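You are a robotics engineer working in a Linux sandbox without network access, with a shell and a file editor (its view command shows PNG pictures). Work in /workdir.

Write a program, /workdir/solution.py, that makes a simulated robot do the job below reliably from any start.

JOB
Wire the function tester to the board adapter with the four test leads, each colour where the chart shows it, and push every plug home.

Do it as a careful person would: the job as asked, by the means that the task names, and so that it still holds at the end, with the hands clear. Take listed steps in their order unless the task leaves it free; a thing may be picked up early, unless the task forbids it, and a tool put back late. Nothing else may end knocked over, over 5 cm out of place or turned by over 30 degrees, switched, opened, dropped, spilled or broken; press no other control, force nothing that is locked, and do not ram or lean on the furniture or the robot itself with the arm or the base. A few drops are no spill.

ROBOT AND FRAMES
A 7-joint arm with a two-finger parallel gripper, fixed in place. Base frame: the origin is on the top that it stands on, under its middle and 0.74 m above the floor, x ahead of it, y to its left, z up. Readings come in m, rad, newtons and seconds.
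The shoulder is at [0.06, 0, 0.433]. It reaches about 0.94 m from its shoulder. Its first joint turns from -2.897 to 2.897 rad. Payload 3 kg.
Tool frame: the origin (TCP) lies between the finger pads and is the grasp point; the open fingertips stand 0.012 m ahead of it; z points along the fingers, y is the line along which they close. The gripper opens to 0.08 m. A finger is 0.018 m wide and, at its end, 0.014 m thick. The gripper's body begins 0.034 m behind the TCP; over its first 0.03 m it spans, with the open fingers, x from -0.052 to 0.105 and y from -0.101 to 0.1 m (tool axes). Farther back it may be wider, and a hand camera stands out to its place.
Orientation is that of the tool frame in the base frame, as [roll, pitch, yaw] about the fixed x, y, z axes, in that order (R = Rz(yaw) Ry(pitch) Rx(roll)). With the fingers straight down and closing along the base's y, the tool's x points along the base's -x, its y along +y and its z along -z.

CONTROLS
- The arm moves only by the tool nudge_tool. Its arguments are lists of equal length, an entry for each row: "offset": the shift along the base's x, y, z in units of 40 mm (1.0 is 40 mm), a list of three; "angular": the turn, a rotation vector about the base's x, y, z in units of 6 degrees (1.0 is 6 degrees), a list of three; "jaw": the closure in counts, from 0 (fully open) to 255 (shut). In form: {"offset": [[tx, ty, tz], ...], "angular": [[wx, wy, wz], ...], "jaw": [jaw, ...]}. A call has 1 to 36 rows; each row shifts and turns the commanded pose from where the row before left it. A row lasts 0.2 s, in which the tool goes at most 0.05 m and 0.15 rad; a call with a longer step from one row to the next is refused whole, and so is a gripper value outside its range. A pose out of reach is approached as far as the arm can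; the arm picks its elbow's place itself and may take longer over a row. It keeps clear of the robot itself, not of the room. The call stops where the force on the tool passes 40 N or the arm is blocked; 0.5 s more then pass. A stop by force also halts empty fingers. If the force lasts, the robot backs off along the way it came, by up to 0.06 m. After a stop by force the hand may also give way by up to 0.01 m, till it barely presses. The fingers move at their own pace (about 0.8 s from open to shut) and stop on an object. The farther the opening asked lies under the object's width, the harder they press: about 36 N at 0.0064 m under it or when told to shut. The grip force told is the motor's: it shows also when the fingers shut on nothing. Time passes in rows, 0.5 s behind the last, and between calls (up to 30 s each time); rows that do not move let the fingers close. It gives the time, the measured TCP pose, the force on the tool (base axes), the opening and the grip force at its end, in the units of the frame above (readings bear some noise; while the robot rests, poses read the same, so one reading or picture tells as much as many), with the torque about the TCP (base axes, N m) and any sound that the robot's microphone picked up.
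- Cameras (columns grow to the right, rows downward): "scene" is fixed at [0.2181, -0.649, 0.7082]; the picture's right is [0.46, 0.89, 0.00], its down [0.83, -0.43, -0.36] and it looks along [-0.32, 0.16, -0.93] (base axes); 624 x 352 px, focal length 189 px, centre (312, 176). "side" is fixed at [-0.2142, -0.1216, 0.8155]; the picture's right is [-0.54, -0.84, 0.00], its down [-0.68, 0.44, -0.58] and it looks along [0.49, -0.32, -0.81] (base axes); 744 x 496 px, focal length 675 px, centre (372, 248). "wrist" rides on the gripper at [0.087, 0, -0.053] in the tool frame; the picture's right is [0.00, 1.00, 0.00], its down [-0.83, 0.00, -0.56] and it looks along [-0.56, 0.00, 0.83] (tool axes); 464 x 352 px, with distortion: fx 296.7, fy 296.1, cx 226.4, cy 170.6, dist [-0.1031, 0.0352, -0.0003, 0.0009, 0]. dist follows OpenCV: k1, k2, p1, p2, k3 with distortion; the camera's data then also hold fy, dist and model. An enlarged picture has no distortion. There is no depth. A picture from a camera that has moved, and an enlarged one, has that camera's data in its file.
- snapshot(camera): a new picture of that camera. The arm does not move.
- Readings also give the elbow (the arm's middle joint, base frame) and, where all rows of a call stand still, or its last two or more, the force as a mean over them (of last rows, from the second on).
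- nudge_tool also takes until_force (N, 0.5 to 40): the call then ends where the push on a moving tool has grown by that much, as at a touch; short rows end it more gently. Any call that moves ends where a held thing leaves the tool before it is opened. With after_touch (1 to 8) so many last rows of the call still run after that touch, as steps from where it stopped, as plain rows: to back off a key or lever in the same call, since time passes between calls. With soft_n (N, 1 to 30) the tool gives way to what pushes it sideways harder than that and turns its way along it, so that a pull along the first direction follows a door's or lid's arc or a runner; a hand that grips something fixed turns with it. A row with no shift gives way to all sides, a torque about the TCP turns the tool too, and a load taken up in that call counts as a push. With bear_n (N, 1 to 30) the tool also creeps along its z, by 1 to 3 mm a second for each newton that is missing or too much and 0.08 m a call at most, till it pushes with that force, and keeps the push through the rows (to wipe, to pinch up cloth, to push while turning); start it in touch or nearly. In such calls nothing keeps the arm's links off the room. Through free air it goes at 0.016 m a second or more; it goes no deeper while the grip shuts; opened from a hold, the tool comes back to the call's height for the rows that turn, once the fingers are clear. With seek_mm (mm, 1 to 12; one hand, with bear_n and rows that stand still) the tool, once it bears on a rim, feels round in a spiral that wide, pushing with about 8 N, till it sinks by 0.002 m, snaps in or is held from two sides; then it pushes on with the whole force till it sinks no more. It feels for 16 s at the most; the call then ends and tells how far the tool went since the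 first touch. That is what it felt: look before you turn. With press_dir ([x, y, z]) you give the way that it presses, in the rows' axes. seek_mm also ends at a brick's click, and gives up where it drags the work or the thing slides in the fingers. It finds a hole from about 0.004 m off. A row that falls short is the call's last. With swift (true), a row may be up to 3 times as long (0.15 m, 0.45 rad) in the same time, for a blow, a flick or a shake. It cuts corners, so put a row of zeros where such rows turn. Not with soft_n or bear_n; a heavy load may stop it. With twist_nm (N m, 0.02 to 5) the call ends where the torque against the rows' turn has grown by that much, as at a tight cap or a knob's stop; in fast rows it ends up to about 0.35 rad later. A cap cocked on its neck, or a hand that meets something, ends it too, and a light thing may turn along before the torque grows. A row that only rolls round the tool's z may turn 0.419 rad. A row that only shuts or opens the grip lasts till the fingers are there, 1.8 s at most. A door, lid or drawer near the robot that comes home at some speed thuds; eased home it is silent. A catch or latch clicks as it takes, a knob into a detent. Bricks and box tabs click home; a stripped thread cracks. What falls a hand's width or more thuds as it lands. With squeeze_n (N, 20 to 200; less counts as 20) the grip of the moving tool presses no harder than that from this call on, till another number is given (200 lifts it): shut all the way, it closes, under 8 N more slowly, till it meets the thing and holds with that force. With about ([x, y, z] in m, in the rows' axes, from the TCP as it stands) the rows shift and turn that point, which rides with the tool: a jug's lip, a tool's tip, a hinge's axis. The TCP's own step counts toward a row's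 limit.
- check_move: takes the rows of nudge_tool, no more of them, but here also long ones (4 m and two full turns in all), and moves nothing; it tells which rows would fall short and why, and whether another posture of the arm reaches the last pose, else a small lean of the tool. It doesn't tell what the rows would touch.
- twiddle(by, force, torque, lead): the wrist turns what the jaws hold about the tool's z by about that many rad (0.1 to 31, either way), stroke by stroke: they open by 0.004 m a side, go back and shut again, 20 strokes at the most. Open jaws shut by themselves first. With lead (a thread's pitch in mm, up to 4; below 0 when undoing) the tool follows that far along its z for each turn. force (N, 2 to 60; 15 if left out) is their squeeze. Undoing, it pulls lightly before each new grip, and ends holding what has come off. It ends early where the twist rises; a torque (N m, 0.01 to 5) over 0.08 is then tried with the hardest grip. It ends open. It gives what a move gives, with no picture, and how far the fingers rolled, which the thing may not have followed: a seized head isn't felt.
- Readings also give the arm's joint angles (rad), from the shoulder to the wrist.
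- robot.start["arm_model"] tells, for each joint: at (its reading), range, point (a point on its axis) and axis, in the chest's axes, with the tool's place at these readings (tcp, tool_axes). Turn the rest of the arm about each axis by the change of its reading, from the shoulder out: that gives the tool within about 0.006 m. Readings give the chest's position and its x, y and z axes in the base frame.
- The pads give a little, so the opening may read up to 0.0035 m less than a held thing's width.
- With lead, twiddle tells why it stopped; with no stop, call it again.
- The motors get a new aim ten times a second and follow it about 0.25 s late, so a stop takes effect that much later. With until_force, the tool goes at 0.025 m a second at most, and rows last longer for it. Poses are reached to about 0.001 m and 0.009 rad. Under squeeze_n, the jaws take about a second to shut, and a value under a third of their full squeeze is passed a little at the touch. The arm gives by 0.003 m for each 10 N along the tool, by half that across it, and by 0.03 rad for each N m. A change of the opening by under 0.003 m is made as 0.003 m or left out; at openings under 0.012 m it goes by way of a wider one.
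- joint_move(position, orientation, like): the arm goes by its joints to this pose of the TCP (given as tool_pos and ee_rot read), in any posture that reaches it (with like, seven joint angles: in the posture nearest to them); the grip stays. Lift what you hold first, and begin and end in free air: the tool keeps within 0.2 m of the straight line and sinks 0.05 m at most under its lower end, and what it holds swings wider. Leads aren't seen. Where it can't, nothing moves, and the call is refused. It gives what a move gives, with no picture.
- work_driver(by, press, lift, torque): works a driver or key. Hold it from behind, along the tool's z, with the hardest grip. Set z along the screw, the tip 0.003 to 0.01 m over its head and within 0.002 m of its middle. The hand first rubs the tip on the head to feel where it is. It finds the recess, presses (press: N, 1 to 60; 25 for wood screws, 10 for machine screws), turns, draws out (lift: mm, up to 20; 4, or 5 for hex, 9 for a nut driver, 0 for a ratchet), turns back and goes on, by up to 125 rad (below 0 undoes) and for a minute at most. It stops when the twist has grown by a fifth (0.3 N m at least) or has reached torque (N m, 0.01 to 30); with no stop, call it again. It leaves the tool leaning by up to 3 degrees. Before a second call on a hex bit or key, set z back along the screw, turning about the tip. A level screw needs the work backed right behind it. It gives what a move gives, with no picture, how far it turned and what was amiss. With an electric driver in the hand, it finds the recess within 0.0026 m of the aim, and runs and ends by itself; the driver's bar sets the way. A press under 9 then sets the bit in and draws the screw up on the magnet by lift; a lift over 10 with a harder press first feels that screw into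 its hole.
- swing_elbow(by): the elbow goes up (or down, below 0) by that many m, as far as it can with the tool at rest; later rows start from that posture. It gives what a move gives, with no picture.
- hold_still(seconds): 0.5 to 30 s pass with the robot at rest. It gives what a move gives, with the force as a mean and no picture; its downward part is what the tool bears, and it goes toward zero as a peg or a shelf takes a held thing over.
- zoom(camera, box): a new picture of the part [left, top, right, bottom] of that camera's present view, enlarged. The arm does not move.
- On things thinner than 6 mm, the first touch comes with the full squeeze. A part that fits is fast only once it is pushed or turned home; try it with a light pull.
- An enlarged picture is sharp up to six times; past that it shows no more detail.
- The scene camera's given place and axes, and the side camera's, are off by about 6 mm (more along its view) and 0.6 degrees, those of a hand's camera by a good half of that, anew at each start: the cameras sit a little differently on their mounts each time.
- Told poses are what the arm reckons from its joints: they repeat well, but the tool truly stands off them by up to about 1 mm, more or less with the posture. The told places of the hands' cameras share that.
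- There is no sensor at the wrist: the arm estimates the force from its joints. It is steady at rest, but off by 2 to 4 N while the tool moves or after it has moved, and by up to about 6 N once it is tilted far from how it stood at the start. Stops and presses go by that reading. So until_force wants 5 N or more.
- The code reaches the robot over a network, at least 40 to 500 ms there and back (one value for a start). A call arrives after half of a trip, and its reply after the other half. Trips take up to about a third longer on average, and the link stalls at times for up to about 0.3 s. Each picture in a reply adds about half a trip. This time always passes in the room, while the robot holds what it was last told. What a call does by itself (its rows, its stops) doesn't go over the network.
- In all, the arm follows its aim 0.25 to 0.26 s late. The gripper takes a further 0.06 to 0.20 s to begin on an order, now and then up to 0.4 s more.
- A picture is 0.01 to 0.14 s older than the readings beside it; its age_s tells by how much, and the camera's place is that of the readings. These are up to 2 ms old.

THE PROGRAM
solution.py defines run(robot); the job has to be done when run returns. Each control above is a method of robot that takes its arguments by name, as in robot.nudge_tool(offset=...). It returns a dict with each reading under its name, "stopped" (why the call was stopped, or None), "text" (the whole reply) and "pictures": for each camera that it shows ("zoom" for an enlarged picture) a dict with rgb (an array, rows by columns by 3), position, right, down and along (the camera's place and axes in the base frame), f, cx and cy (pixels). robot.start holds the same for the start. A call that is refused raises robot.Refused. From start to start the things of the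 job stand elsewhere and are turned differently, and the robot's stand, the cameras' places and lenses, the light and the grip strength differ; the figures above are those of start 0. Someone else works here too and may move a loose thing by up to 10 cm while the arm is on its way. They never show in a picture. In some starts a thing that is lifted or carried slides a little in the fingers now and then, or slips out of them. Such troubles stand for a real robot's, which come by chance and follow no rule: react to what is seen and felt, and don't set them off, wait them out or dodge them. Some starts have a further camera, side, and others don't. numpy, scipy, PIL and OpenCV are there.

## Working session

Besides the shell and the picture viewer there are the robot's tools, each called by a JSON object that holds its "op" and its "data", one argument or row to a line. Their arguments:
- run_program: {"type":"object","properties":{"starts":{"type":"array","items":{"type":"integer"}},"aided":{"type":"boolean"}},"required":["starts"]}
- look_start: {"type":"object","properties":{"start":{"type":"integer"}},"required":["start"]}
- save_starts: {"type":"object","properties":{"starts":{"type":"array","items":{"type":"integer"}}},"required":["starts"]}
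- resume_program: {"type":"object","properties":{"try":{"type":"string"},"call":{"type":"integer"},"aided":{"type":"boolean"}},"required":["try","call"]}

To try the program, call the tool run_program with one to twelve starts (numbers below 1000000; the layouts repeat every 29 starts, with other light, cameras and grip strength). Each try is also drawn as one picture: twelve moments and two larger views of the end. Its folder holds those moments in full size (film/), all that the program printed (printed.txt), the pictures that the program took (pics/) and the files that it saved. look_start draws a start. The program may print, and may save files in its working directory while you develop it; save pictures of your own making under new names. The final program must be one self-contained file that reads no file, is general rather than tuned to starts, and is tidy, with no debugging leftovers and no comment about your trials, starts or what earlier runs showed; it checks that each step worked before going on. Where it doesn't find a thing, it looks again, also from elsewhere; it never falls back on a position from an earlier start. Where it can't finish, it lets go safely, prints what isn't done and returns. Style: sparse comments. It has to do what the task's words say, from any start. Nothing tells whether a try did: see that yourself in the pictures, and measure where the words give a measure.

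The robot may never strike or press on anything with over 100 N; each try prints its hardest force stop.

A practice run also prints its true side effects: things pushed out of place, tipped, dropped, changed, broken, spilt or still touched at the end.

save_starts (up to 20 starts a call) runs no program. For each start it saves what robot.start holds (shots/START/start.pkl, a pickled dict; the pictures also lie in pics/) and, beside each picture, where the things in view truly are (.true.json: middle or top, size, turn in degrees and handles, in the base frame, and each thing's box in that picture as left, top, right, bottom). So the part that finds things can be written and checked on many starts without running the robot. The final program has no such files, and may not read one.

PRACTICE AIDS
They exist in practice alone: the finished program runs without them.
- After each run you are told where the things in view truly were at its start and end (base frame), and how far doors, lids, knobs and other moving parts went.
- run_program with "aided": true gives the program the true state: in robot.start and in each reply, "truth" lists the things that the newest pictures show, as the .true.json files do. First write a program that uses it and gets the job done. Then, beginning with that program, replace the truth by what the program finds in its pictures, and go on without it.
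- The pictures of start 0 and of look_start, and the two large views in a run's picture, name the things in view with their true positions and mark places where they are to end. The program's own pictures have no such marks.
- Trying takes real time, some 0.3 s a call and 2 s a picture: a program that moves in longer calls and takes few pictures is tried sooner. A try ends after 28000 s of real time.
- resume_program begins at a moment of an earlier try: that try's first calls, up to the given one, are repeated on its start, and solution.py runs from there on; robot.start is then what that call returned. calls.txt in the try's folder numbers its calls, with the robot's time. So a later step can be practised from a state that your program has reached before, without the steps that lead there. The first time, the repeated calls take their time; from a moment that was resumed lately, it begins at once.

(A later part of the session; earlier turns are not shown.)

```bash
cd /workdir/dev; wc -l p*.py; cat p1_base.py p2_arm.py
```

```text
  123 p1_base.py
  207 p2_arm.py
  144 p3_view.py
  242 p4_leads.py
  167 p5_job.py
  610 p6_wire.py
   22 pcb.py
 1515 total
"""Wires the function tester to the board adapter with four test leads, as the chart shows."""
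import re
from collections import namedtuple
from contextlib import suppress
from dataclasses import dataclass
from functools import lru_cache, partial
from itertools import product

import cv2
import numpy as np
from scipy.ndimage import distance_transform_edt, map_coordinates
from scipy.optimize import least_squares, minimize
from scipy.spatial.transform import Rotation

UP = np.array([0.0, 0.0, 1.0])
COLOURS = ("red", "yellow", "blue", "black")
SOCKET_NAMES = ("24V", "0V", "PE", "SIG", "MES", "A", "B", "C", "D", "E")

# Sizes of the things, in m. A plug's frame has its origin at the pin's tip and x along the pin.
SOCKET_PITCH, SOCKET_HEIGHT, BOX_SPACING = 0.04, 0.036, 0.27
PIN, BODY_MIDDLE, BODY_END, BOOT_END, PLUG_HALF = 0.014, 0.031, 0.048, 0.059, 0.0065
# A cable from a socket is off the bench up to HANGING before the boxes.
LEAD_LENGTH, BENCH_DEPTH, HANGING = 0.48, 0.35, 0.17

Pose = namedtuple("Pose", "p R")
Block = namedtuple("Block", "centre half axes radius", defaults=(np.eye(3), 0.0))


class GiveUp(Exception):
    pass


class Setback(Exception):
    """A step did not work; the bench is looked at anew."""


def but(items, one):
    return [item for item in items if item is not one]


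def unit(v):
    return v / np.linalg.norm(v, axis=-1, keepdims=True)


def flat(v):
    return unit(v * [1, 1, 0])


def turn(axis, angle):
    return Rotation.from_rotvec(np.multiply.outer(angle, axis)).as_matrix()


def bearing(angle):
    return np.stack([np.cos(angle), np.sin(angle), np.zeros_like(angle)], -1)


def angle_of(v):
    return np.arctan2(v[..., 1], v[..., 0])


def wrap(angle):
    return (angle + np.pi) % (2 * np.pi) - np.pi


def level(heading):
    return np.stack(np.broadcast_arrays(heading, np.cross(UP, heading), UP), -1)


def hand_axes(heading, tilt):
    """Fingers down and tilted towards the heading, with the camera trailing."""
    return level(heading) @ turn([0, 1, 0], np.pi - tilt)


def shifted(pose, by):
    return Pose(pose.p + by, pose.R)


def seen_from(frame, pose):
    return Pose((pose.p - frame.p) @ frame.R, frame.R.T @ pose.R)


def carried_by(frame, pose):
    return Pose(frame.p + frame.R @ pose.p, frame.R @ pose.R)


def tool_for(plug, held):
    """The tool's pose that puts a plug, which lies so in the tool frame, at the given pose."""
    R = plug.R @ held.R.T
    return Pose(plug.p - R @ held.p, R)


def distance_to(block, points):
    d = np.abs((points - block.centre) @ block.axes) - block.half
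    return np.linalg.norm(np.maximum(d, 0), axis=-1) + np.minimum(d.max(-1), 0) - block.radius


def corners(block):
    signs = np.array(list(product((-1, 1), repeat=3)))
    return block.centre + (signs * np.add(block.half, block.radius)) @ block.axes.T


def plug_block(plug):
    return Block(plug.p - 0.036 * plug.R[:, 0], (0.023, PLUG_HALF, PLUG_HALF), plug.R)


def boot_of(plug):
    return plug.p - BOOT_END * plug.R[:, 0]


def finger_room(pose, gap, blocks):
    parts = np.array([(side * (gap / 2 + y), z, r) for side in (-1, 1)
                      for y, z, r in ((0.007, 0.004, 0.009), (0.008, -0.008, 0.01), (0.013, -0.021, 0.011))])
    centres = pose.p[..., None, :] + parts[:, :2] @ np.swapaxes(pose.R, -1, -2)[..., 1:, :]
    gaps = [distance_to(block, centres) - parts[:, 2] for block in blocks]
    return np.min(gaps, (0, -1)) if gaps else np.inf


def finger_blocks(pose, gap):
    parts = ((0.007, 0.002, (0.009, 0.007, 0.010)), (0.016, -0.021, (0.011, 0.010, 0.013)))
    return [Block(pose.p + pose.R @ [0, side * (gap / 2 + y), z], half, pose.R)
            for side in (-1, 1) for y, z, half in parts]


# ---------------------------------------------------------------- arm

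STAND = [
    Block((-0.025, 0.035, 0.085), (0.175, 0.165, 0.015)),
    Block((0.015, 0.0, 0.135), (0.085, 0.06, 0.01), radius=0.035),
    Block((0.06, 0.0, 0.25), (0.0, 0.0, 0.2), radius=0.068),
    Block((0.0, 0.0, 0.0), (0.02, 0.02, 0.0), radius=0.085),
]

# Spheres (x, y, z, radius) that fill the hand, in the tool frame.
HAND = np.array(
    [(side * x, y * span, z, r) for side in (-1, 1) for y in np.linspace(-1, 1, 9)
     for x, span, z, r in ((0.010, 0.091, -0.044, 0.010), (0.015, 0.086, -0.088, 0.016))]
    + [(-0.045, y, z, 0.009) for y in (-0.01, 0.01) for z in (-0.051, -0.072)]
    + [(x, -0.065, -0.125, 0.023) for x in (-0.018, 0.018)]
    + [(0.093, 0, -0.063, 0.02), (0.055, 0, -0.082, 0.01), (0, 0.08, -0.112, 0.022),
       (0, 0, -0.14, 0.048), (0, 0, -0.2, 0.052), (0, 0, -0.25, 0.05)])


class Arm:
    """Kinematics, clearance and motion."""

    def __init__(self, robot):
        self.robot = robot
        model, chest = robot.start["arm_model"], np.array(robot.start["chest position"])
        self.zero = np.array(model["at"])
        self.low, self.high = np.array(model["range"]).T
        self.pivots, self.axes = np.array(model["point"]) + chest, unit(np.array(model["axis"]))
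        self.tool = Pose(np.array(model["tcp"]) + chest,
                         Rotation.from_matrix(np.array(model["tool_axes"]).T).as_matrix())
        self.rng = np.random.default_rng(0)
        self.obstacles = list(STAND)
        self.jaw, self.heard = 0, set()
        self.note(robot.start)

    def note(self, reply, aim=None):
        self.reply = reply
        self.pose = Pose(np.array(reply["tool_pos"]), Rotation.from_euler("xyz", reply["ee_rot"]).as_matrix())
        self.q, self.gap = np.array(reply["joint angles"]), reply["finger_gap"]
        self.heard.update(re.findall("snap|pop", "".join(re.findall("heard:.*", reply.get("text", "")))))
        kept = aim is not None and not reply["stopped"] and self.near(aim, 0.025, 0.1)
        self.aim = aim if kept else self.pose
        return kept and self.near(aim, 0.004, 0.03)

    def near(self, pose, metres, radians):
        return (np.linalg.norm(pose.p - self.pose.p) < metres
                and Rotation.from_matrix(pose.R @ self.pose.R.T).magnitude() < radians)

    def forward(self, q):
        q = np.atleast_2d(q) - self.zero
        R, t, pivots, axes = np.tile(np.eye(3), (len(q), 1, 1)), np.zeros((len(q), 3)), [], []
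        for pivot, axis, angle in zip(self.pivots, self.axes, q.T):
            pivots.append(R @ pivot + t)
            axes.append(R @ axis)
            R = R @ turn(axis, angle)
            t = pivots[-1] - R @ pivot
        return Pose(R @ self.tool.p + t, R @ self.tool.R), np.stack(pivots, 1), np.stack(axes, 1)

    def inverse(self, pose, seeds, metres_per_radian=0.3, tolerance=2e-4):
        q, solved = np.atleast_2d(seeds), [np.empty((0, 7))]
        for _ in range(30):
            tool, pivots, axes = self.forward(q)
            twist = Rotation.from_matrix(pose.R @ tool.R.transpose(0, 2, 1)).as_rotvec()
            error = np.c_[pose.p - tool.p, metres_per_radian * twist]
            J = np.concatenate([np.cross(axes, tool.p[:, None] - pivots), metres_per_radian * axes], 2)
            step = (J @ np.linalg.solve(J.transpose(0, 2, 1) @ J + 1e-4 * np.eye(6), error[..., None]))[..., 0]
            done = np.abs(error).max(1) < tolerance
            solved.append(q[done])
            q = np.clip(q + step / np.maximum(1, 2 * np.abs(step).max(1, keepdims=True)), self.low, self.high)[~done]
            if not len(q):
                break
        return np.concatenate(solved)

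    def room_for(self, centres, radii, extra=()):
        gaps = [centres[..., 2]] + [distance_to(block, centres) for block in (*self.obstacles, *extra)]
        return (np.min(gaps, 0) - radii).min(-1)

    def hand_room(self, pose, extra=()):
        centres = pose.p[..., None, :] + HAND[:, :3] @ np.swapaxes(pose.R, -1, -2)
        return self.room_for(centres, HAND[:, 3], extra)

    def link_room(self, pivots, axes):
        elbow, wrist, forearm = pivots[:, 3], pivots[:, 4], axes[:, 4]
        centres = np.stack([wrist + d * axes[:, 5] for d in (-0.05, 0.05)]
                           + [wrist - d * forearm for d in (0.1, 0.2, 0.3)]
                           + [elbow + d * axes[:, 3] for d in (-0.05, 0.05)], 1)
        shoulder = np.stack([pivots[:, 1] + d * axes[:, 1] for d in (-0.06, 0.06)], 1)
        to_shoulder = np.linalg.norm(centres[:, :, None] - shoulder[:, None], axis=-1).min((1, 2)) - 0.125
        return np.minimum(self.room_for(centres, 0.062), to_shoulder)

    def postures(self, pose, seeds):
        """Clear postures that reach the pose, and how awkward each is."""
        seeds = seeds[self.rng.integers(len(seeds), size=120)] + self.rng.normal(0, 0.3, (120, 7))
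        q = self.inverse(pose, np.r_[self.q[None], seeds, self.rng.uniform(self.low, self.high, (80, 7))])
        if not len(q):
            return q, np.empty(0)
        _, pivots, axes = self.forward(q)
        room, slack = self.link_room(pivots, axes), np.minimum(q - self.low, self.high - q).min(1)
        cost = (np.maximum(0, 1 - room / 0.05) ** 2 * 2 + np.maximum(0, 1 - slack / 0.4) ** 2 * 2
                + 4 * (pivots[:, 3, 2].max() - pivots[:, 3, 2]) + 0.4 * np.maximum(0, np.abs(q[:, 4]) - 1.3) ** 2
                + 0.3 * np.maximum(0, np.abs(q[:, 2]) - 1.0) ** 2)
        usable = (room > 0.005) & (slack > 0.05)
        return q[usable], cost[usable]

    def route(self, poses, holding=False):
        """The easiest unbroken chain of postures through the poses, and its cost."""
        last, total, layers = self.q[None], np.zeros(1), []
        for pose in poses:
            q, cost = self.postures(pose, last)
            if not len(q):
                return None, np.inf
            step = np.linalg.norm(q[:, None] - last, axis=2)
            edges = total + (np.where(step < 1.3, step ** 2, np.inf) if layers or holding else 0.15 * step)
            keep = np.isfinite(edges.min(1))
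            if not keep.any():
                return None, np.inf
            layers.append((q[keep], edges.argmin(1)[keep]))
            last, total = q[keep], (edges.min(1) + cost)[keep]
        chain, index = [], total.argmin()
        for q, previous in layers[::-1]:
            chain.insert(0, q[index])
            index = previous[index]
        return chain, total.min()

    def clear_between(self, a, b, stray=0.15):
        steps = np.linspace(0, 1, 8 + int(10 * np.abs(b - a).max()))[:, None]
        tool, pivots, axes = self.forward(a + steps * (b - a))
        tips = self.room_for(tool.p[:, None] + tool.R[:, :, 1][:, None] * [[-0.5], [0.5]] * self.gap, 0.025)
        for room, wanted in ((self.hand_room(tool), 0.025), (self.link_room(pivots, axes), 0.025), (tips, 0.04)):
            if room.min() < min(wanted, room[0], room[-1]) - 0.004:
                return False
        line = tool.p[0] + steps * (tool.p[-1] - tool.p[0])
        return np.linalg.norm(tool.p - line, axis=1).max() < stray

    def to_posture(self, q):
        tool = self.forward(q)[0]
        pose = Pose(tool.p[0], tool.R[0])
        try:
            reply = self.robot.joint_move(position=pose.p.tolist(), like=q.tolist(),
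                                          orientation=Rotation.from_matrix(pose.R).as_euler("xyz").tolist())
        except self.robot.Refused:
            return False
        return self.note(reply, pose)

    def raised(self, q, by):
        tool = self.forward(q)[0]
        outwards = flat(tool.p[0] - self.pivots[0])
        return list(self.inverse(Pose(tool.p[0] + by * (UP + 0.4 * outwards), tool.R[0]), q, 0.02, 0.01))

    def reach(self, goal):
        """Takes the empty hand to a posture, by a higher way where the direct one is not clear or refused."""
        for attempt in range(3):
            ways = [[]]
            for by in (0.06, 0.13, 0.22):
                first, second = self.raised(self.q, by), self.raised(goal, by)
                ways += [second, first, first + second]
                if first and second:
                    ways += [first + [via] + second for via in self.raised((first[0] + second[0]) / 2, by)]
            chains = ([self.q, *way, goal] for way in ways)
            chain = next((c for c in chains if all(map(self.clear_between, c, c[1:]))), None)
            if chain is None:
                higher = shifted(self.pose, 0.06 * UP)
                if self.pose.p[2] < 0.16 and self.hand_room(higher) > 0.015 and self.slide(higher):
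                    continue
                return False
            steps = [a + t * (b - a) for a, b in zip(chain, chain[1:]) for t in np.linspace(0, 1, 2 + 2 * attempt)[1:]]
            if all(self.to_posture(q) for q in steps):
                return True
        return False

    def travel(self, options):
        """Goes to the first of these poses that is easily reached, else to the least awkward."""
        awkward = []
        for pose in options:
            if self.hand_room(pose) < 0.015:
                continue
            chain, cost = self.route([pose])
            if cost < 1.5 and self.reach(chain[0]):
                return True
            if chain:
                awkward.append((cost, chain[0]))
        return any(self.reach(q) for _, q in sorted(awkward, key=lambda item: item[0])[:4])

    def rows(self, pose, step):
        shift, twist = pose.p - self.aim.p, Rotation.from_matrix(pose.R @ self.aim.R.T).as_rotvec()
        count = int(np.clip(np.ceil(max(np.linalg.norm(shift) / step, np.linalg.norm(twist) / 0.08)), 1, 36))
        return dict(offset=[(shift / count / 0.04).tolist()] * count, jaw=[self.jaw] * count,
                    angular=[(twist / count / np.radians(6)).tolist()] * count)

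    def can_slide(self, pose):
        return "fall short" not in self.robot.check_move(**self.rows(pose, 0.02))["text"]

    def slide(self, pose, step=0.015, **guards):
        """A straight move of the tool."""
        return self.note(self.robot.nudge_tool(**self.rows(pose, step), **guards), pose)

    def set_gap(self, gap):
        self.jaw = int(round(255 * (1 - gap / 0.08)))
        self.note(self.robot.nudge_tool(offset=[[0, 0, 0]], angular=[[0, 0, 0]], jaw=[self.jaw]), self.aim)

    def feel(self, **manner):
        self.note(self.robot.nudge_tool(offset=[[0, 0, 0]] * 5, angular=[[0, 0, 0]] * 5, jaw=[self.jaw] * 5, **manner))

    def settle(self):
        self.note(self.robot.hold_still(seconds=0.5), self.aim)
```

```bash
cd /workdir/dev; cat p3_view.py p4_leads.py
```

```text
# ---------------------------------------------------------------- pictures

class View:
    """A picture and its camera; `fix` corrects the camera's place and turn, in its own axes."""

    def __init__(self, picture, fix=np.zeros(6)):
        self.picture, self.rgb = picture, picture["rgb"]
        told = np.stack([picture["right"], picture["down"], picture["along"]], 1)
        self.eye = picture["position"] + told @ fix[:3]
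        self.axes = told @ Rotation.from_rotvec(fix[3:]).as_matrix()
        self.f, self.centre = picture["f"], np.array([picture["cx"], picture["cy"]]) - 0.5

    def project(self, points):
        local = (points - self.eye) @ self.axes
        return self.centre + self.f * local[..., :2] / np.maximum(local[..., 2:], 0.01)

    def onto(self, pixels, point, normal=UP):
        """Where the pixels' rays meet a plane."""
        rays = ((pixels - self.centre) / self.f) @ self.axes[:, :2].T + self.axes[:, 2]
        return self.eye + rays * ((point - self.eye) @ normal / (rays @ normal))[..., None]

    def metres_per_pixel(self, points):
        return (points - self.eye) @ self.axes[:, 2] / self.f

    def warp(self, image, points):
        pixels = self.project(points).astype(np.float32)
        return cv2.remap(image, pixels[..., 0], pixels[..., 1], cv2.INTER_LINEAR)

    def cover(self, solids):
        """Mask of the pixels that these convex sets of points cover."""
        mask = np.zeros(self.rgb.shape[:2], np.uint8)
        for points in solids:
            cv2.fillConvexPoly(mask, cv2.convexHull(np.round(self.project(points)).astype(np.int32)), 1)
        return mask


def sample(image, pixels):
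    return map_coordinates(image, [pixels[..., 1], pixels[..., 0]], order=1, mode="nearest")


def disc(size):
    size = int(size) // 2 * 2 + 1
    return cv2.getStructuringElement(cv2.MORPH_ELLIPSE, (size, size))


def stroke(vector):
    half = np.round(vector / 2).astype(int)
    middle = np.abs(half)
    return cv2.line(np.zeros(2 * middle[::-1] + 1, np.uint8), (middle - half).tolist(), (middle + half).tolist(), 1)


def find_boards(view):
    """Green patches as large as the circuit board on the adapter: (misfit, centre, long axis)."""
    hue, saturation, value = cv2.split(cv2.cvtColor(cv2.GaussianBlur(view.rgb, (0, 0), 0.8), cv2.COLOR_RGB2HSV))
    green = ((hue > 62) & (hue < 90) & (saturation > 110) & (value > 35)).astype(np.uint8)
    count, labels = cv2.connectedComponents(cv2.morphologyEx(green, cv2.MORPH_CLOSE, disc(5)))
    boards = []
    for label in range(1, count):
        pixels = np.argwhere(labels == label)[:, ::-1]
        if len(pixels) < 40:
            continue
        points = view.onto(pixels, 0.08 * UP)
        centre, (length, width), angle = cv2.minAreaRect(points[:, :2].astype(np.float32))
        if length < width:
            length, width, angle = width, length, angle + 90
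        misfit = abs(length - 0.124) + abs(width - 0.084)
        if misfit < 0.08 and np.hypot(*centre) < 1.0 and view.metres_per_pixel(points).min() > 0:
            boards.append((misfit, np.array([*centre, 0.08]), bearing(np.radians(angle))))
    return boards


def back_of(view, centre, axis):
    """The direction from the board to the chart, if the board's orange relay bears it out; else None."""
    back = np.cross(UP, axis)
    strip = np.linspace(-0.1, 0.1, 40)[:, None, None] * axis - 0.04 * UP
    ranges = np.linspace(0.08, 0.16, 20)[:, None] * back
    light = [np.percentile(view.warp(view.rgb[..., 0], centre + strip + side * ranges), 75) for side in (1, -1)]
    side = 1 if light[0] > light[1] else -1
    grid = np.mgrid[-0.05:0.05:0.001, -0.035:0.035:0.001].T
    board = view.warp(view.rgb, centre + 0.012 * UP + grid @ np.array([axis, back]))
    orange = cv2.inRange(cv2.cvtColor(board, cv2.COLOR_RGB2HSV), (9, 150, 60), (22, 255, 255)) > 0
    return side * back if orange.sum() > 40 and side * np.median(grid[orange][:, 0]) < 0 else None


def round_patches(view, light):
    red = cv2.GaussianBlur(view.rgb[..., 0], (0, 0), 0.6)
    found = []
    for threshold in (25, 35, 50, 70, 95, 125, 160):
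        mask = (red > threshold) == light
        for outline in cv2.findContours(mask.astype(np.uint8), cv2.RETR_LIST, cv2.CHAIN_APPROX_NONE)[0]:
            if 16 < len(outline) < 400:
                centre, (short, long), _ = cv2.fitEllipse(outline)
                if 0.93 < cv2.contourArea(outline) / (np.pi * short * long / 4 + 1e-9) < 1.05:
                    point = view.onto(np.array(centre), SOCKET_HEIGHT * UP)
                    if 0.014 < (long + 1) * view.metres_per_pixel(point) < 0.025:
                        found.append(point)
    return np.reshape(found, (-1, 3))


def disc_centre(view, point, inward, light):
    """Fits a circle to the rim of the printed disc round a socket; gives its centre's pixel."""
    along, angles = np.cross(inward, UP), np.linspace(0, 2 * np.pi, 48, endpoint=False)
    spokes, radii = np.outer(np.cos(angles), along) + np.outer(np.sin(angles), UP), np.arange(0.006, 0.012, 1e-4)
    design, red = np.c_[np.cos(angles), np.sin(angles), np.ones(48)], view.rgb[..., 0].astype(float)
    for _ in range(3):
        profile = sample(red, view.project(point + radii[:, None] * spokes[:, None]))
        edge = np.maximum(0, np.gradient(profile, axis=1) * (-1 if light else 1)) ** 2 + 1e-9
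        rim = edge @ radii / edge.sum(1)
        a, b, _ = least_squares(lambda x: design @ x - rim, [0, 0, 0.009], loss="cauchy", f_scale=2e-4).x
        point = point + a * along + b * UP
    return view.project(point)


def find_sockets(view, middle, inward, light):
    """Pixels of a box's five sockets, from left to right, or None."""
    along, points = np.cross(inward, UP), round_patches(view, light)
    points = points[np.linalg.norm(points - middle, axis=1) < 0.15]
    best, row = 0.004, None
    for a, b in product(points, repeat=2):
        if abs((b - a) @ along - 4 * SOCKET_PITCH) < 0.012:
            apart = np.linalg.norm(np.linspace(a, b, 5)[:, None] - points, axis=2)
            misfit = apart.min(1).max() + 0.1 * abs(np.linalg.norm(b - a) - 4 * SOCKET_PITCH)
            if misfit < best:
                best, row = misfit, points[apart.argmin(1)]
    return None if row is None else np.array([disc_centre(view, point, inward, light) for point in row])


def socket_row(x, y, angle, height):
    return np.array([x, y, height]) + np.outer(np.arange(-2, 3) * SOCKET_PITCH, np.cross(bearing(angle), UP))


def adjust(sightings, rows):
    """Fits both socket rows and the hand camera's mounting error to all sightings."""
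    def residuals(x):
        errors = []
        for picture, box, pixels in sightings:
            view, points = View(picture, x[8:]), socket_row(*x[4 * box:4 * box + 4])
            errors.append((view.project(points) - pixels) * view.metres_per_pixel(points)[:, None] / 3e-4)
        return np.r_[np.ravel(errors), (x[[3, 7]] - SOCKET_HEIGHT) / 3e-4, x[8:11] / 0.005, x[11:] / 0.008]

    fit = least_squares(residuals, np.r_[np.ravel(rows), np.zeros(6)], x_scale=1e-3, loss="soft_l1")
    return fit.x[:8].reshape(2, 4), fit.x[8:], 3e-4 * np.median(np.abs(fit.fun))


def surroundings(rgb, window, ignore=None):
    """The picture with small things taken out."""
    if ignore is not None and not ignore.all():
        rgb = rgb[tuple(distance_transform_edt(ignore, return_distances=False, return_indices=True))]
    return cv2.medianBlur(np.ascontiguousarray(rgb), min(int(window) // 2 * 2 + 1, 201)).astype(np.float32)


def colour_evidence(rgb, ground):
    """How much each pixel, set against the ground, looks like each lead colour; a lead gives 1 or more."""
    r, g, b = cv2.split(np.log((rgb + np.float32(8)) / (ground + 8)))
    red, yellow, blue = r - np.maximum(g, b), np.minimum(r, g) - b, (b - (r + g) / 2) / 0.75
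    black = -np.max([r, g, b], 0) / 0.9 - np.maximum(0, np.max([red, yellow, blue], 0) - 0.3)
    # Black with a sheen is no darker than a shadow, but greyer than the bluish mat.
    sheen = (r + g + b < -0.3) & (cv2.dilate(np.maximum(red, yellow), disc(5)) < 0.45)
    return np.maximum(0, np.dstack([red, yellow, blue, black + 4 * sheen * np.clip(r - (g + b) / 2 - 0.02, 0, 0.15)]))


def plane_points(corner, right, down, width, height):
    """A grid of millimetres."""
    rows, columns = np.mgrid[:height, :width][..., None] / 1000
    return corner + columns * right + rows * down


def read_chart(view, centre, along, upward):
    """The colour of each used socket, from the chart's row of dots, or None."""
    image = view.warp(view.rgb, plane_points(centre - 0.28 * along + 0.16 * upward, along, -upward, 560, 320))
    dots, colours = [], []
    for colour, layer in zip(COLOURS, cv2.split(colour_evidence(image, surroundings(image, 51)))):
        blobs = cv2.morphologyEx((layer > 0.5).astype(np.uint8), cv2.MORPH_OPEN, disc(9))
        _, _, stats, centres = cv2.connectedComponentsWithStats(blobs)
        for area, spot in zip(stats[1:, cv2.CC_STAT_AREA], centres[1:]):
            if area < 500:
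                dots.append(spot)
                colours.append(colour)
    grey, slots = cv2.GaussianBlur(image.mean(2), (0, 0), 2), np.r_[0:5, 5.73:10]
    best, wiring = 0, None
    for (a, b), first, last in product(product(dots, repeat=2), (0, 1), (8, 9)):
        pitch = (b - a) / (slots[last] - slots[first])
        if not (22 < pitch[0] < 55 and abs(pitch[1]) < 0.3 * pitch[0]):
            continue
        spots = a + np.outer(slots - slots[first], pitch)
        apart = np.linalg.norm(spots[:, None] - dots, axis=2)
        used = apart.min(1) < 0.22 * pitch[0]
        found = {int(k): colours[apart[k].argmin()] for k in np.flatnonzero(used)}
        if sorted((colour, k // 5) for k, colour in found.items()) == sorted(product(COLOURS, (0, 1))):
            whiteness = sample(grey, spots[~used]).min()
            if whiteness > best:
                best, wiring = whiteness, found
    return wiring


def patch(xs, ys):
    return np.array([(x, y, 0) for x in xs for y in ys]) / 1000


# Points of a plug seen from above: those that should show its colour, and those that should not.
BODY = patch(range(-45, -16, 2), (-4, 0, 4))
OUTLINE = [(patch(range(-45, -16, 2), (-4, 4)), 1.0), (patch(range(-70, -49, 2), (0,)), 0.5),
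           (patch(range(-10, -1, 2), (-4, 0, 4)), -0.4), (patch(range(-60, -52, 2), (-7, 7)), -0.25),
           (patch(range(-46, -15, 5), (-11, 11)), -0.35)]


class Bench:
    """A map of the lead colours before the boxes, in millimetres; `hanging` are those with a plug in a socket."""

    def __init__(self, origin, inward, hanging):
        along = np.cross(inward, UP)
        self.corner = origin - 0.55 * along + 0.15 * inward + PLUG_HALF * UP
        self.axes, self.hanging = np.stack([along, -inward], 1), hanging
        self.points = plane_points(self.corner, along, -inward, 1100, 600)
        self.layers, self.range = np.zeros((600, 1100, 4), np.float32), np.full((600, 1100), np.inf)
        self.ahead = (origin - self.points) @ inward
        self.usable = (self.ahead > -0.07) & (self.ahead < BENCH_DEPTH)
        self.anything = self.tall = self.layers.max(2)

    def add(self, view, screens):
        hidden = cv2.dilate(view.cover(corners(block) for block in screens), disc(7))
        distance = np.linalg.norm(self.points - view.eye, axis=2)
        nearer = (view.warp(255 - 255 * hidden, self.points) == 255) & (distance < self.range)
        ground = surroundings(view.rgb, 0.06 * view.f / view.eye[2], hidden)
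        evidence = np.minimum(1, colour_evidence(view.rgb, ground))
        evidence[..., :3] *= np.minimum(1, 2 - 2 * evidence[..., 3:])  # the hue of black is mere grain
        self.layers[nearer], self.range[nearer] = view.warp(evidence, self.points)[nearer], distance[nearer]
        self.anything = cv2.morphologyEx(self.layers.max(2), cv2.MORPH_CLOSE, disc(5))
        self.tall = np.max([cv2.morphologyEx(self.anything, cv2.MORPH_OPEN, disc(9)),
                            *(self.layer(colour) * (self.ahead < HANGING) for colour in self.hanging)], 0)

    def layer(self, colour):
        return self.layers[..., COLOURS.index(colour)]

    def at(self, layer, points):
        return sample(layer, (points - self.corner) @ self.axes * 1000)

    def under(self, layer, pose, points):
        """The layer's values at points given in the frame of one or many poses."""
        return self.at(layer, pose.p[..., None, :] + points @ np.swapaxes(pose.R, -1, -2))

    def spots(self, colour):
        alone = (self.layer(colour) > 0.7) & (cv2.dilate(self.others(colour), disc(13)) < 0.7)
        return self.points[::2, ::2][(alone & self.usable)[::2, ::2]]

    def others(self, colour):
        """The lead colours but this one; black counts less, as shadows pass for it."""
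        return np.max([self.layer(other) * (0.65 if other == "black" else 1) for other in COLOURS if other != colour], 0)

    def plugs(self, colour, count):
        layer = np.ascontiguousarray(self.layer(colour))
        layer_or_cover = np.maximum(layer, 0.6 * self.others(colour))
        solid = cv2.morphologyEx(self.anything, cv2.MORPH_CLOSE, disc(7))
        core = (cv2.blur(layer, (13, 21)) > 0.15) & (cv2.erode(solid, disc(7)) > 0.4) & self.usable
        spots = self.points[::2, ::2][core[::2, ::2]][:4000]
        headings = bearing(np.radians(np.arange(0, 360, 5)))
        poses = Pose(spots[:, None] + BODY_MIDDLE * headings, level(headings))
        score = sum(weight * self.under(layer_or_cover if weight > 0 else layer, poses, points).mean(-1)
                    for points, weight in OUTLINE)
        score[(self.under(solid, poses, BODY) > 0.4).mean(-1) < 0.85] = 0
        score[self.under(layer, poses, BODY).mean(-1) < 0.35] = 0
        found = []
        while len(found) < count and score.size and score.max() > 0.7:
            i, k = np.unravel_index(score.argmax(), score.shape)
            found.append(Pose(poses.p[i, k], poses.R[k]))
            score[distance_to(plug_block(found[-1]), spots) < 0.003] = 0
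        return found

    def cable(self, colour, plug):
        """Points a centimetre apart along the cable, from the plug's boot on."""
        path, angle = [boot_of(plug)], angle_of(-plug.R[:, 0])
        bends, ahead = np.linspace(-0.6, 0.6, 25), np.arange(0.004, 0.021, 0.002)[:, None]
        while len(path) < LEAD_LENGTH / 0.01:
            for gap in (0, 0.015, 0.03):
                rays = path[-1] + bearing(angle + bends)[:, None] * (gap + ahead)
                support = self.at(self.layer(colour), rays).mean(1) - 0.15 * np.abs(bends) - 12 * gap
                if support.max() > 0.2:
                    break
            else:
                break
            angle += bends[support.argmax()]
            path.append(path[-1] + 0.01 * bearing(angle))

    def crossings(self, colour, plugs):
        """For each other colour, the places where that lead lies on top of the cable of these plugs."""
        trace = np.concatenate([spaced(self.cable(colour, plug)[:48 // len(plugs)], 0.001) for plug in plugs])
        own = self.at(cv2.dilate(self.layer(colour), disc(3)), trace)
        return {other: trace[self.at(self.layer(other), trace) > own + 0.3] for other in COLOURS if other != colour}

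    def far_end(self, colour, plug):
        """Where the other plug of this plug's lead should lie, going by the cable; None if that is not seen."""
        spots = self.spots(colour)
        if len(spots):
            offsets = spots - (boot_of(plug) - 0.02 * plug.R[:, 0])
            cable = self.cable(colour, Pose(spots[np.linalg.norm(offsets, axis=1).argmin()] + BOOT_END * plug.R[:, 0], plug.R))
            if len(cable) > 12:
                heading = flat(cable[-3] - cable[-7])
                return Pose(cable[-5] + BOOT_END * heading, level(heading))
        return None

    def clearances(self, colour, piece):
        """Maps of the distance to other leads and to anything tall, once this piece of a lead has gone."""
        pixels = np.round((piece - self.corner) @ self.axes * 1000).astype(np.int32)
        gone = cv2.polylines(np.zeros(self.tall.shape, np.uint8), [pixels], False, 1, 23) > (self.others(colour) > 0.6)
        return [distance_transform_edt((layer < 0.6) | gone) / 1000 for layer in (self.others(colour), self.tall)]


PLUG_BODY = np.concatenate([corners(Block(np.array([-BODY_MIDDLE, 0, 0]), np.array([0.017, PLUG_HALF, PLUG_HALF]) - bevel))
                            for bevel in 0.002 * (1 - np.eye(3))])


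def fit_plug(view, colour, guess, spread, screens, nearby=(), roll=0.0):
    """Fits the silhouette of the plug's body; `spread` is the doubt in its own x, y, z, roll, pitch and yaw.

    Gives the pose and how much of the silhouette shows the plug's colour."""
    hidden, pixel = view.cover(map(corners, screens)), view.metres_per_pixel(plug_block(guess).centre)
    ignore = view.cover(corners(block._replace(radius=0.003)) for block in (*screens, *nearby, plug_block(guess)))
    ground = surroundings(view.rgb, 0.04 / pixel, ignore)
    light = ground.mean(2, keepdims=True)
    tint = np.median(ground / (light + 1), (0, 1))
    evidence = colour_evidence(view.rgb, np.maximum(light, np.median(light)) * tint)[..., COLOURS.index(colour)]
    across = np.subtract(*view.project(plug_block(guess).centre + np.outer((0.001, 0), guess.R[:, 1])))
    for operation, millimetres in ((cv2.MORPH_CLOSE, 3), (cv2.MORPH_OPEN, 9)):
        evidence = cv2.morphologyEx(evidence, operation, stroke(millimetres * across))
    free, spread = np.flatnonzero(spread), np.array(spread, float)

    def moved(x):
        change = np.zeros(6)
        change[free] = x * spread[free]
        R = guess.R @ Rotation.from_rotvec(change[3:]).as_matrix()
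        return Pose(guess.p + guess.R @ change[:3] + BODY_MIDDLE * (R[:, 0] - guess.R[:, 0]), R)

    def silhouette(x):
        plug = moved(x)
        return view.cover([plug.p + PLUG_BODY @ (plug.R @ turn([1, 0, 0], roll)).T])

    def misfit(x):
        return 0.003 * x @ x - np.vdot(weight, silhouette(x)) / expected.sum()

    expected = silhouette(np.zeros(len(free))) > hidden
    if not expected.any():
        return guess, 0.0
    evidence = np.minimum(1, evidence / np.clip(np.median(evidence[expected]), 0.7, 1.5 if colour == "black" else 1))
    weight = (2 * evidence - 1) * (1 - hidden)
    x = min(np.random.default_rng(0).normal(size=(200, len(free))), key=misfit)
    for size in (1.0, -0.5, 0.2):
        simplex = np.r_[[x], x + size * np.eye(len(x))]
        x = minimize(misfit, x, method="Nelder-Mead", options=dict(initial_simplex=simplex, xatol=0.02, maxfev=200)).x
    shown = silhouette(x) * (1 - hidden)
    return moved(x), np.vdot(evidence, shown) / max(shown.sum(), 0.3 * expected.sum())


def dragged(chain, shifts, turns):
    """How a lead comes to lie when a hand moves its first link; its last link is a plug.

    `shifts` (step, case, xyz) and `turns` (step, case) count from the start. In each step the lead slides and
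    bends as little as it can."""
    points = chain[:, 0] + 1j * chain[:, 1]
    lengths, count = np.abs(np.diff(points)), len(chain) - 1
    start, first = points[0], np.angle(points[1] - points[0])
    angles, points = np.tile(np.unwrap(np.angle(np.diff(points))), (shifts.shape[1], 1)), points[1:]
    friction, stiffness = np.r_[np.ones(count - 2), 4, 4], np.r_[np.ones(count - 2), 20] * 3
    bends, outer = np.diff(np.eye(count), axis=0), np.maximum.outer(range(count), range(count))
    for hand, twist in zip(start + shifts[..., :1] + 1j * shifts[..., 1:2], turns):
        before, bent = points, angles @ bends.T
        angles[:, 0] = first + twist
        for _ in range(6):
            links = lengths * np.exp(1j * angles)
            slid, bending = hand + links.cumsum(1) - before, angles @ bends.T - bent
            grip, resistance = friction / (np.abs(slid) + 0.0005), stiffness / np.sqrt(np.abs(bending) + 0.01)
            grips, pulls = (np.cumsum(terms[:, ::-1], 1)[:, ::-1] for terms in (grip, grip * slid))
            slope = (links.conj() * pulls).imag + (resistance * bending) @ bends
            curve = ((links[:, :, None] * links[:, None].conj()).real * grips[:, outer]
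                     + bends.T @ (resistance[..., None] * bends))
            angles[:, 1:] -= np.linalg.solve(curve[:, 1:, 1:], slope[:, 1:, None])[..., 0]
        points = hand + np.cumsum(lengths * np.exp(1j * angles), 1)
    chains = np.stack([points.real, points.imag, np.full(points.shape, PLUG_HALF)], -1)
    heading = bearing(angles[:, -1])
    return chains, Pose(chains[:, -1] + PIN * heading, level(heading))


def spaced(points, step):
    run = np.r_[0, np.linalg.norm(np.diff(points, axis=0), axis=1).cumsum()]
    marks = np.linspace(0, run[-1], max(2, round(run[-1] / step) + 1))
    return np.stack([np.interp(marks, run, column) for column in points.T], 1)
```

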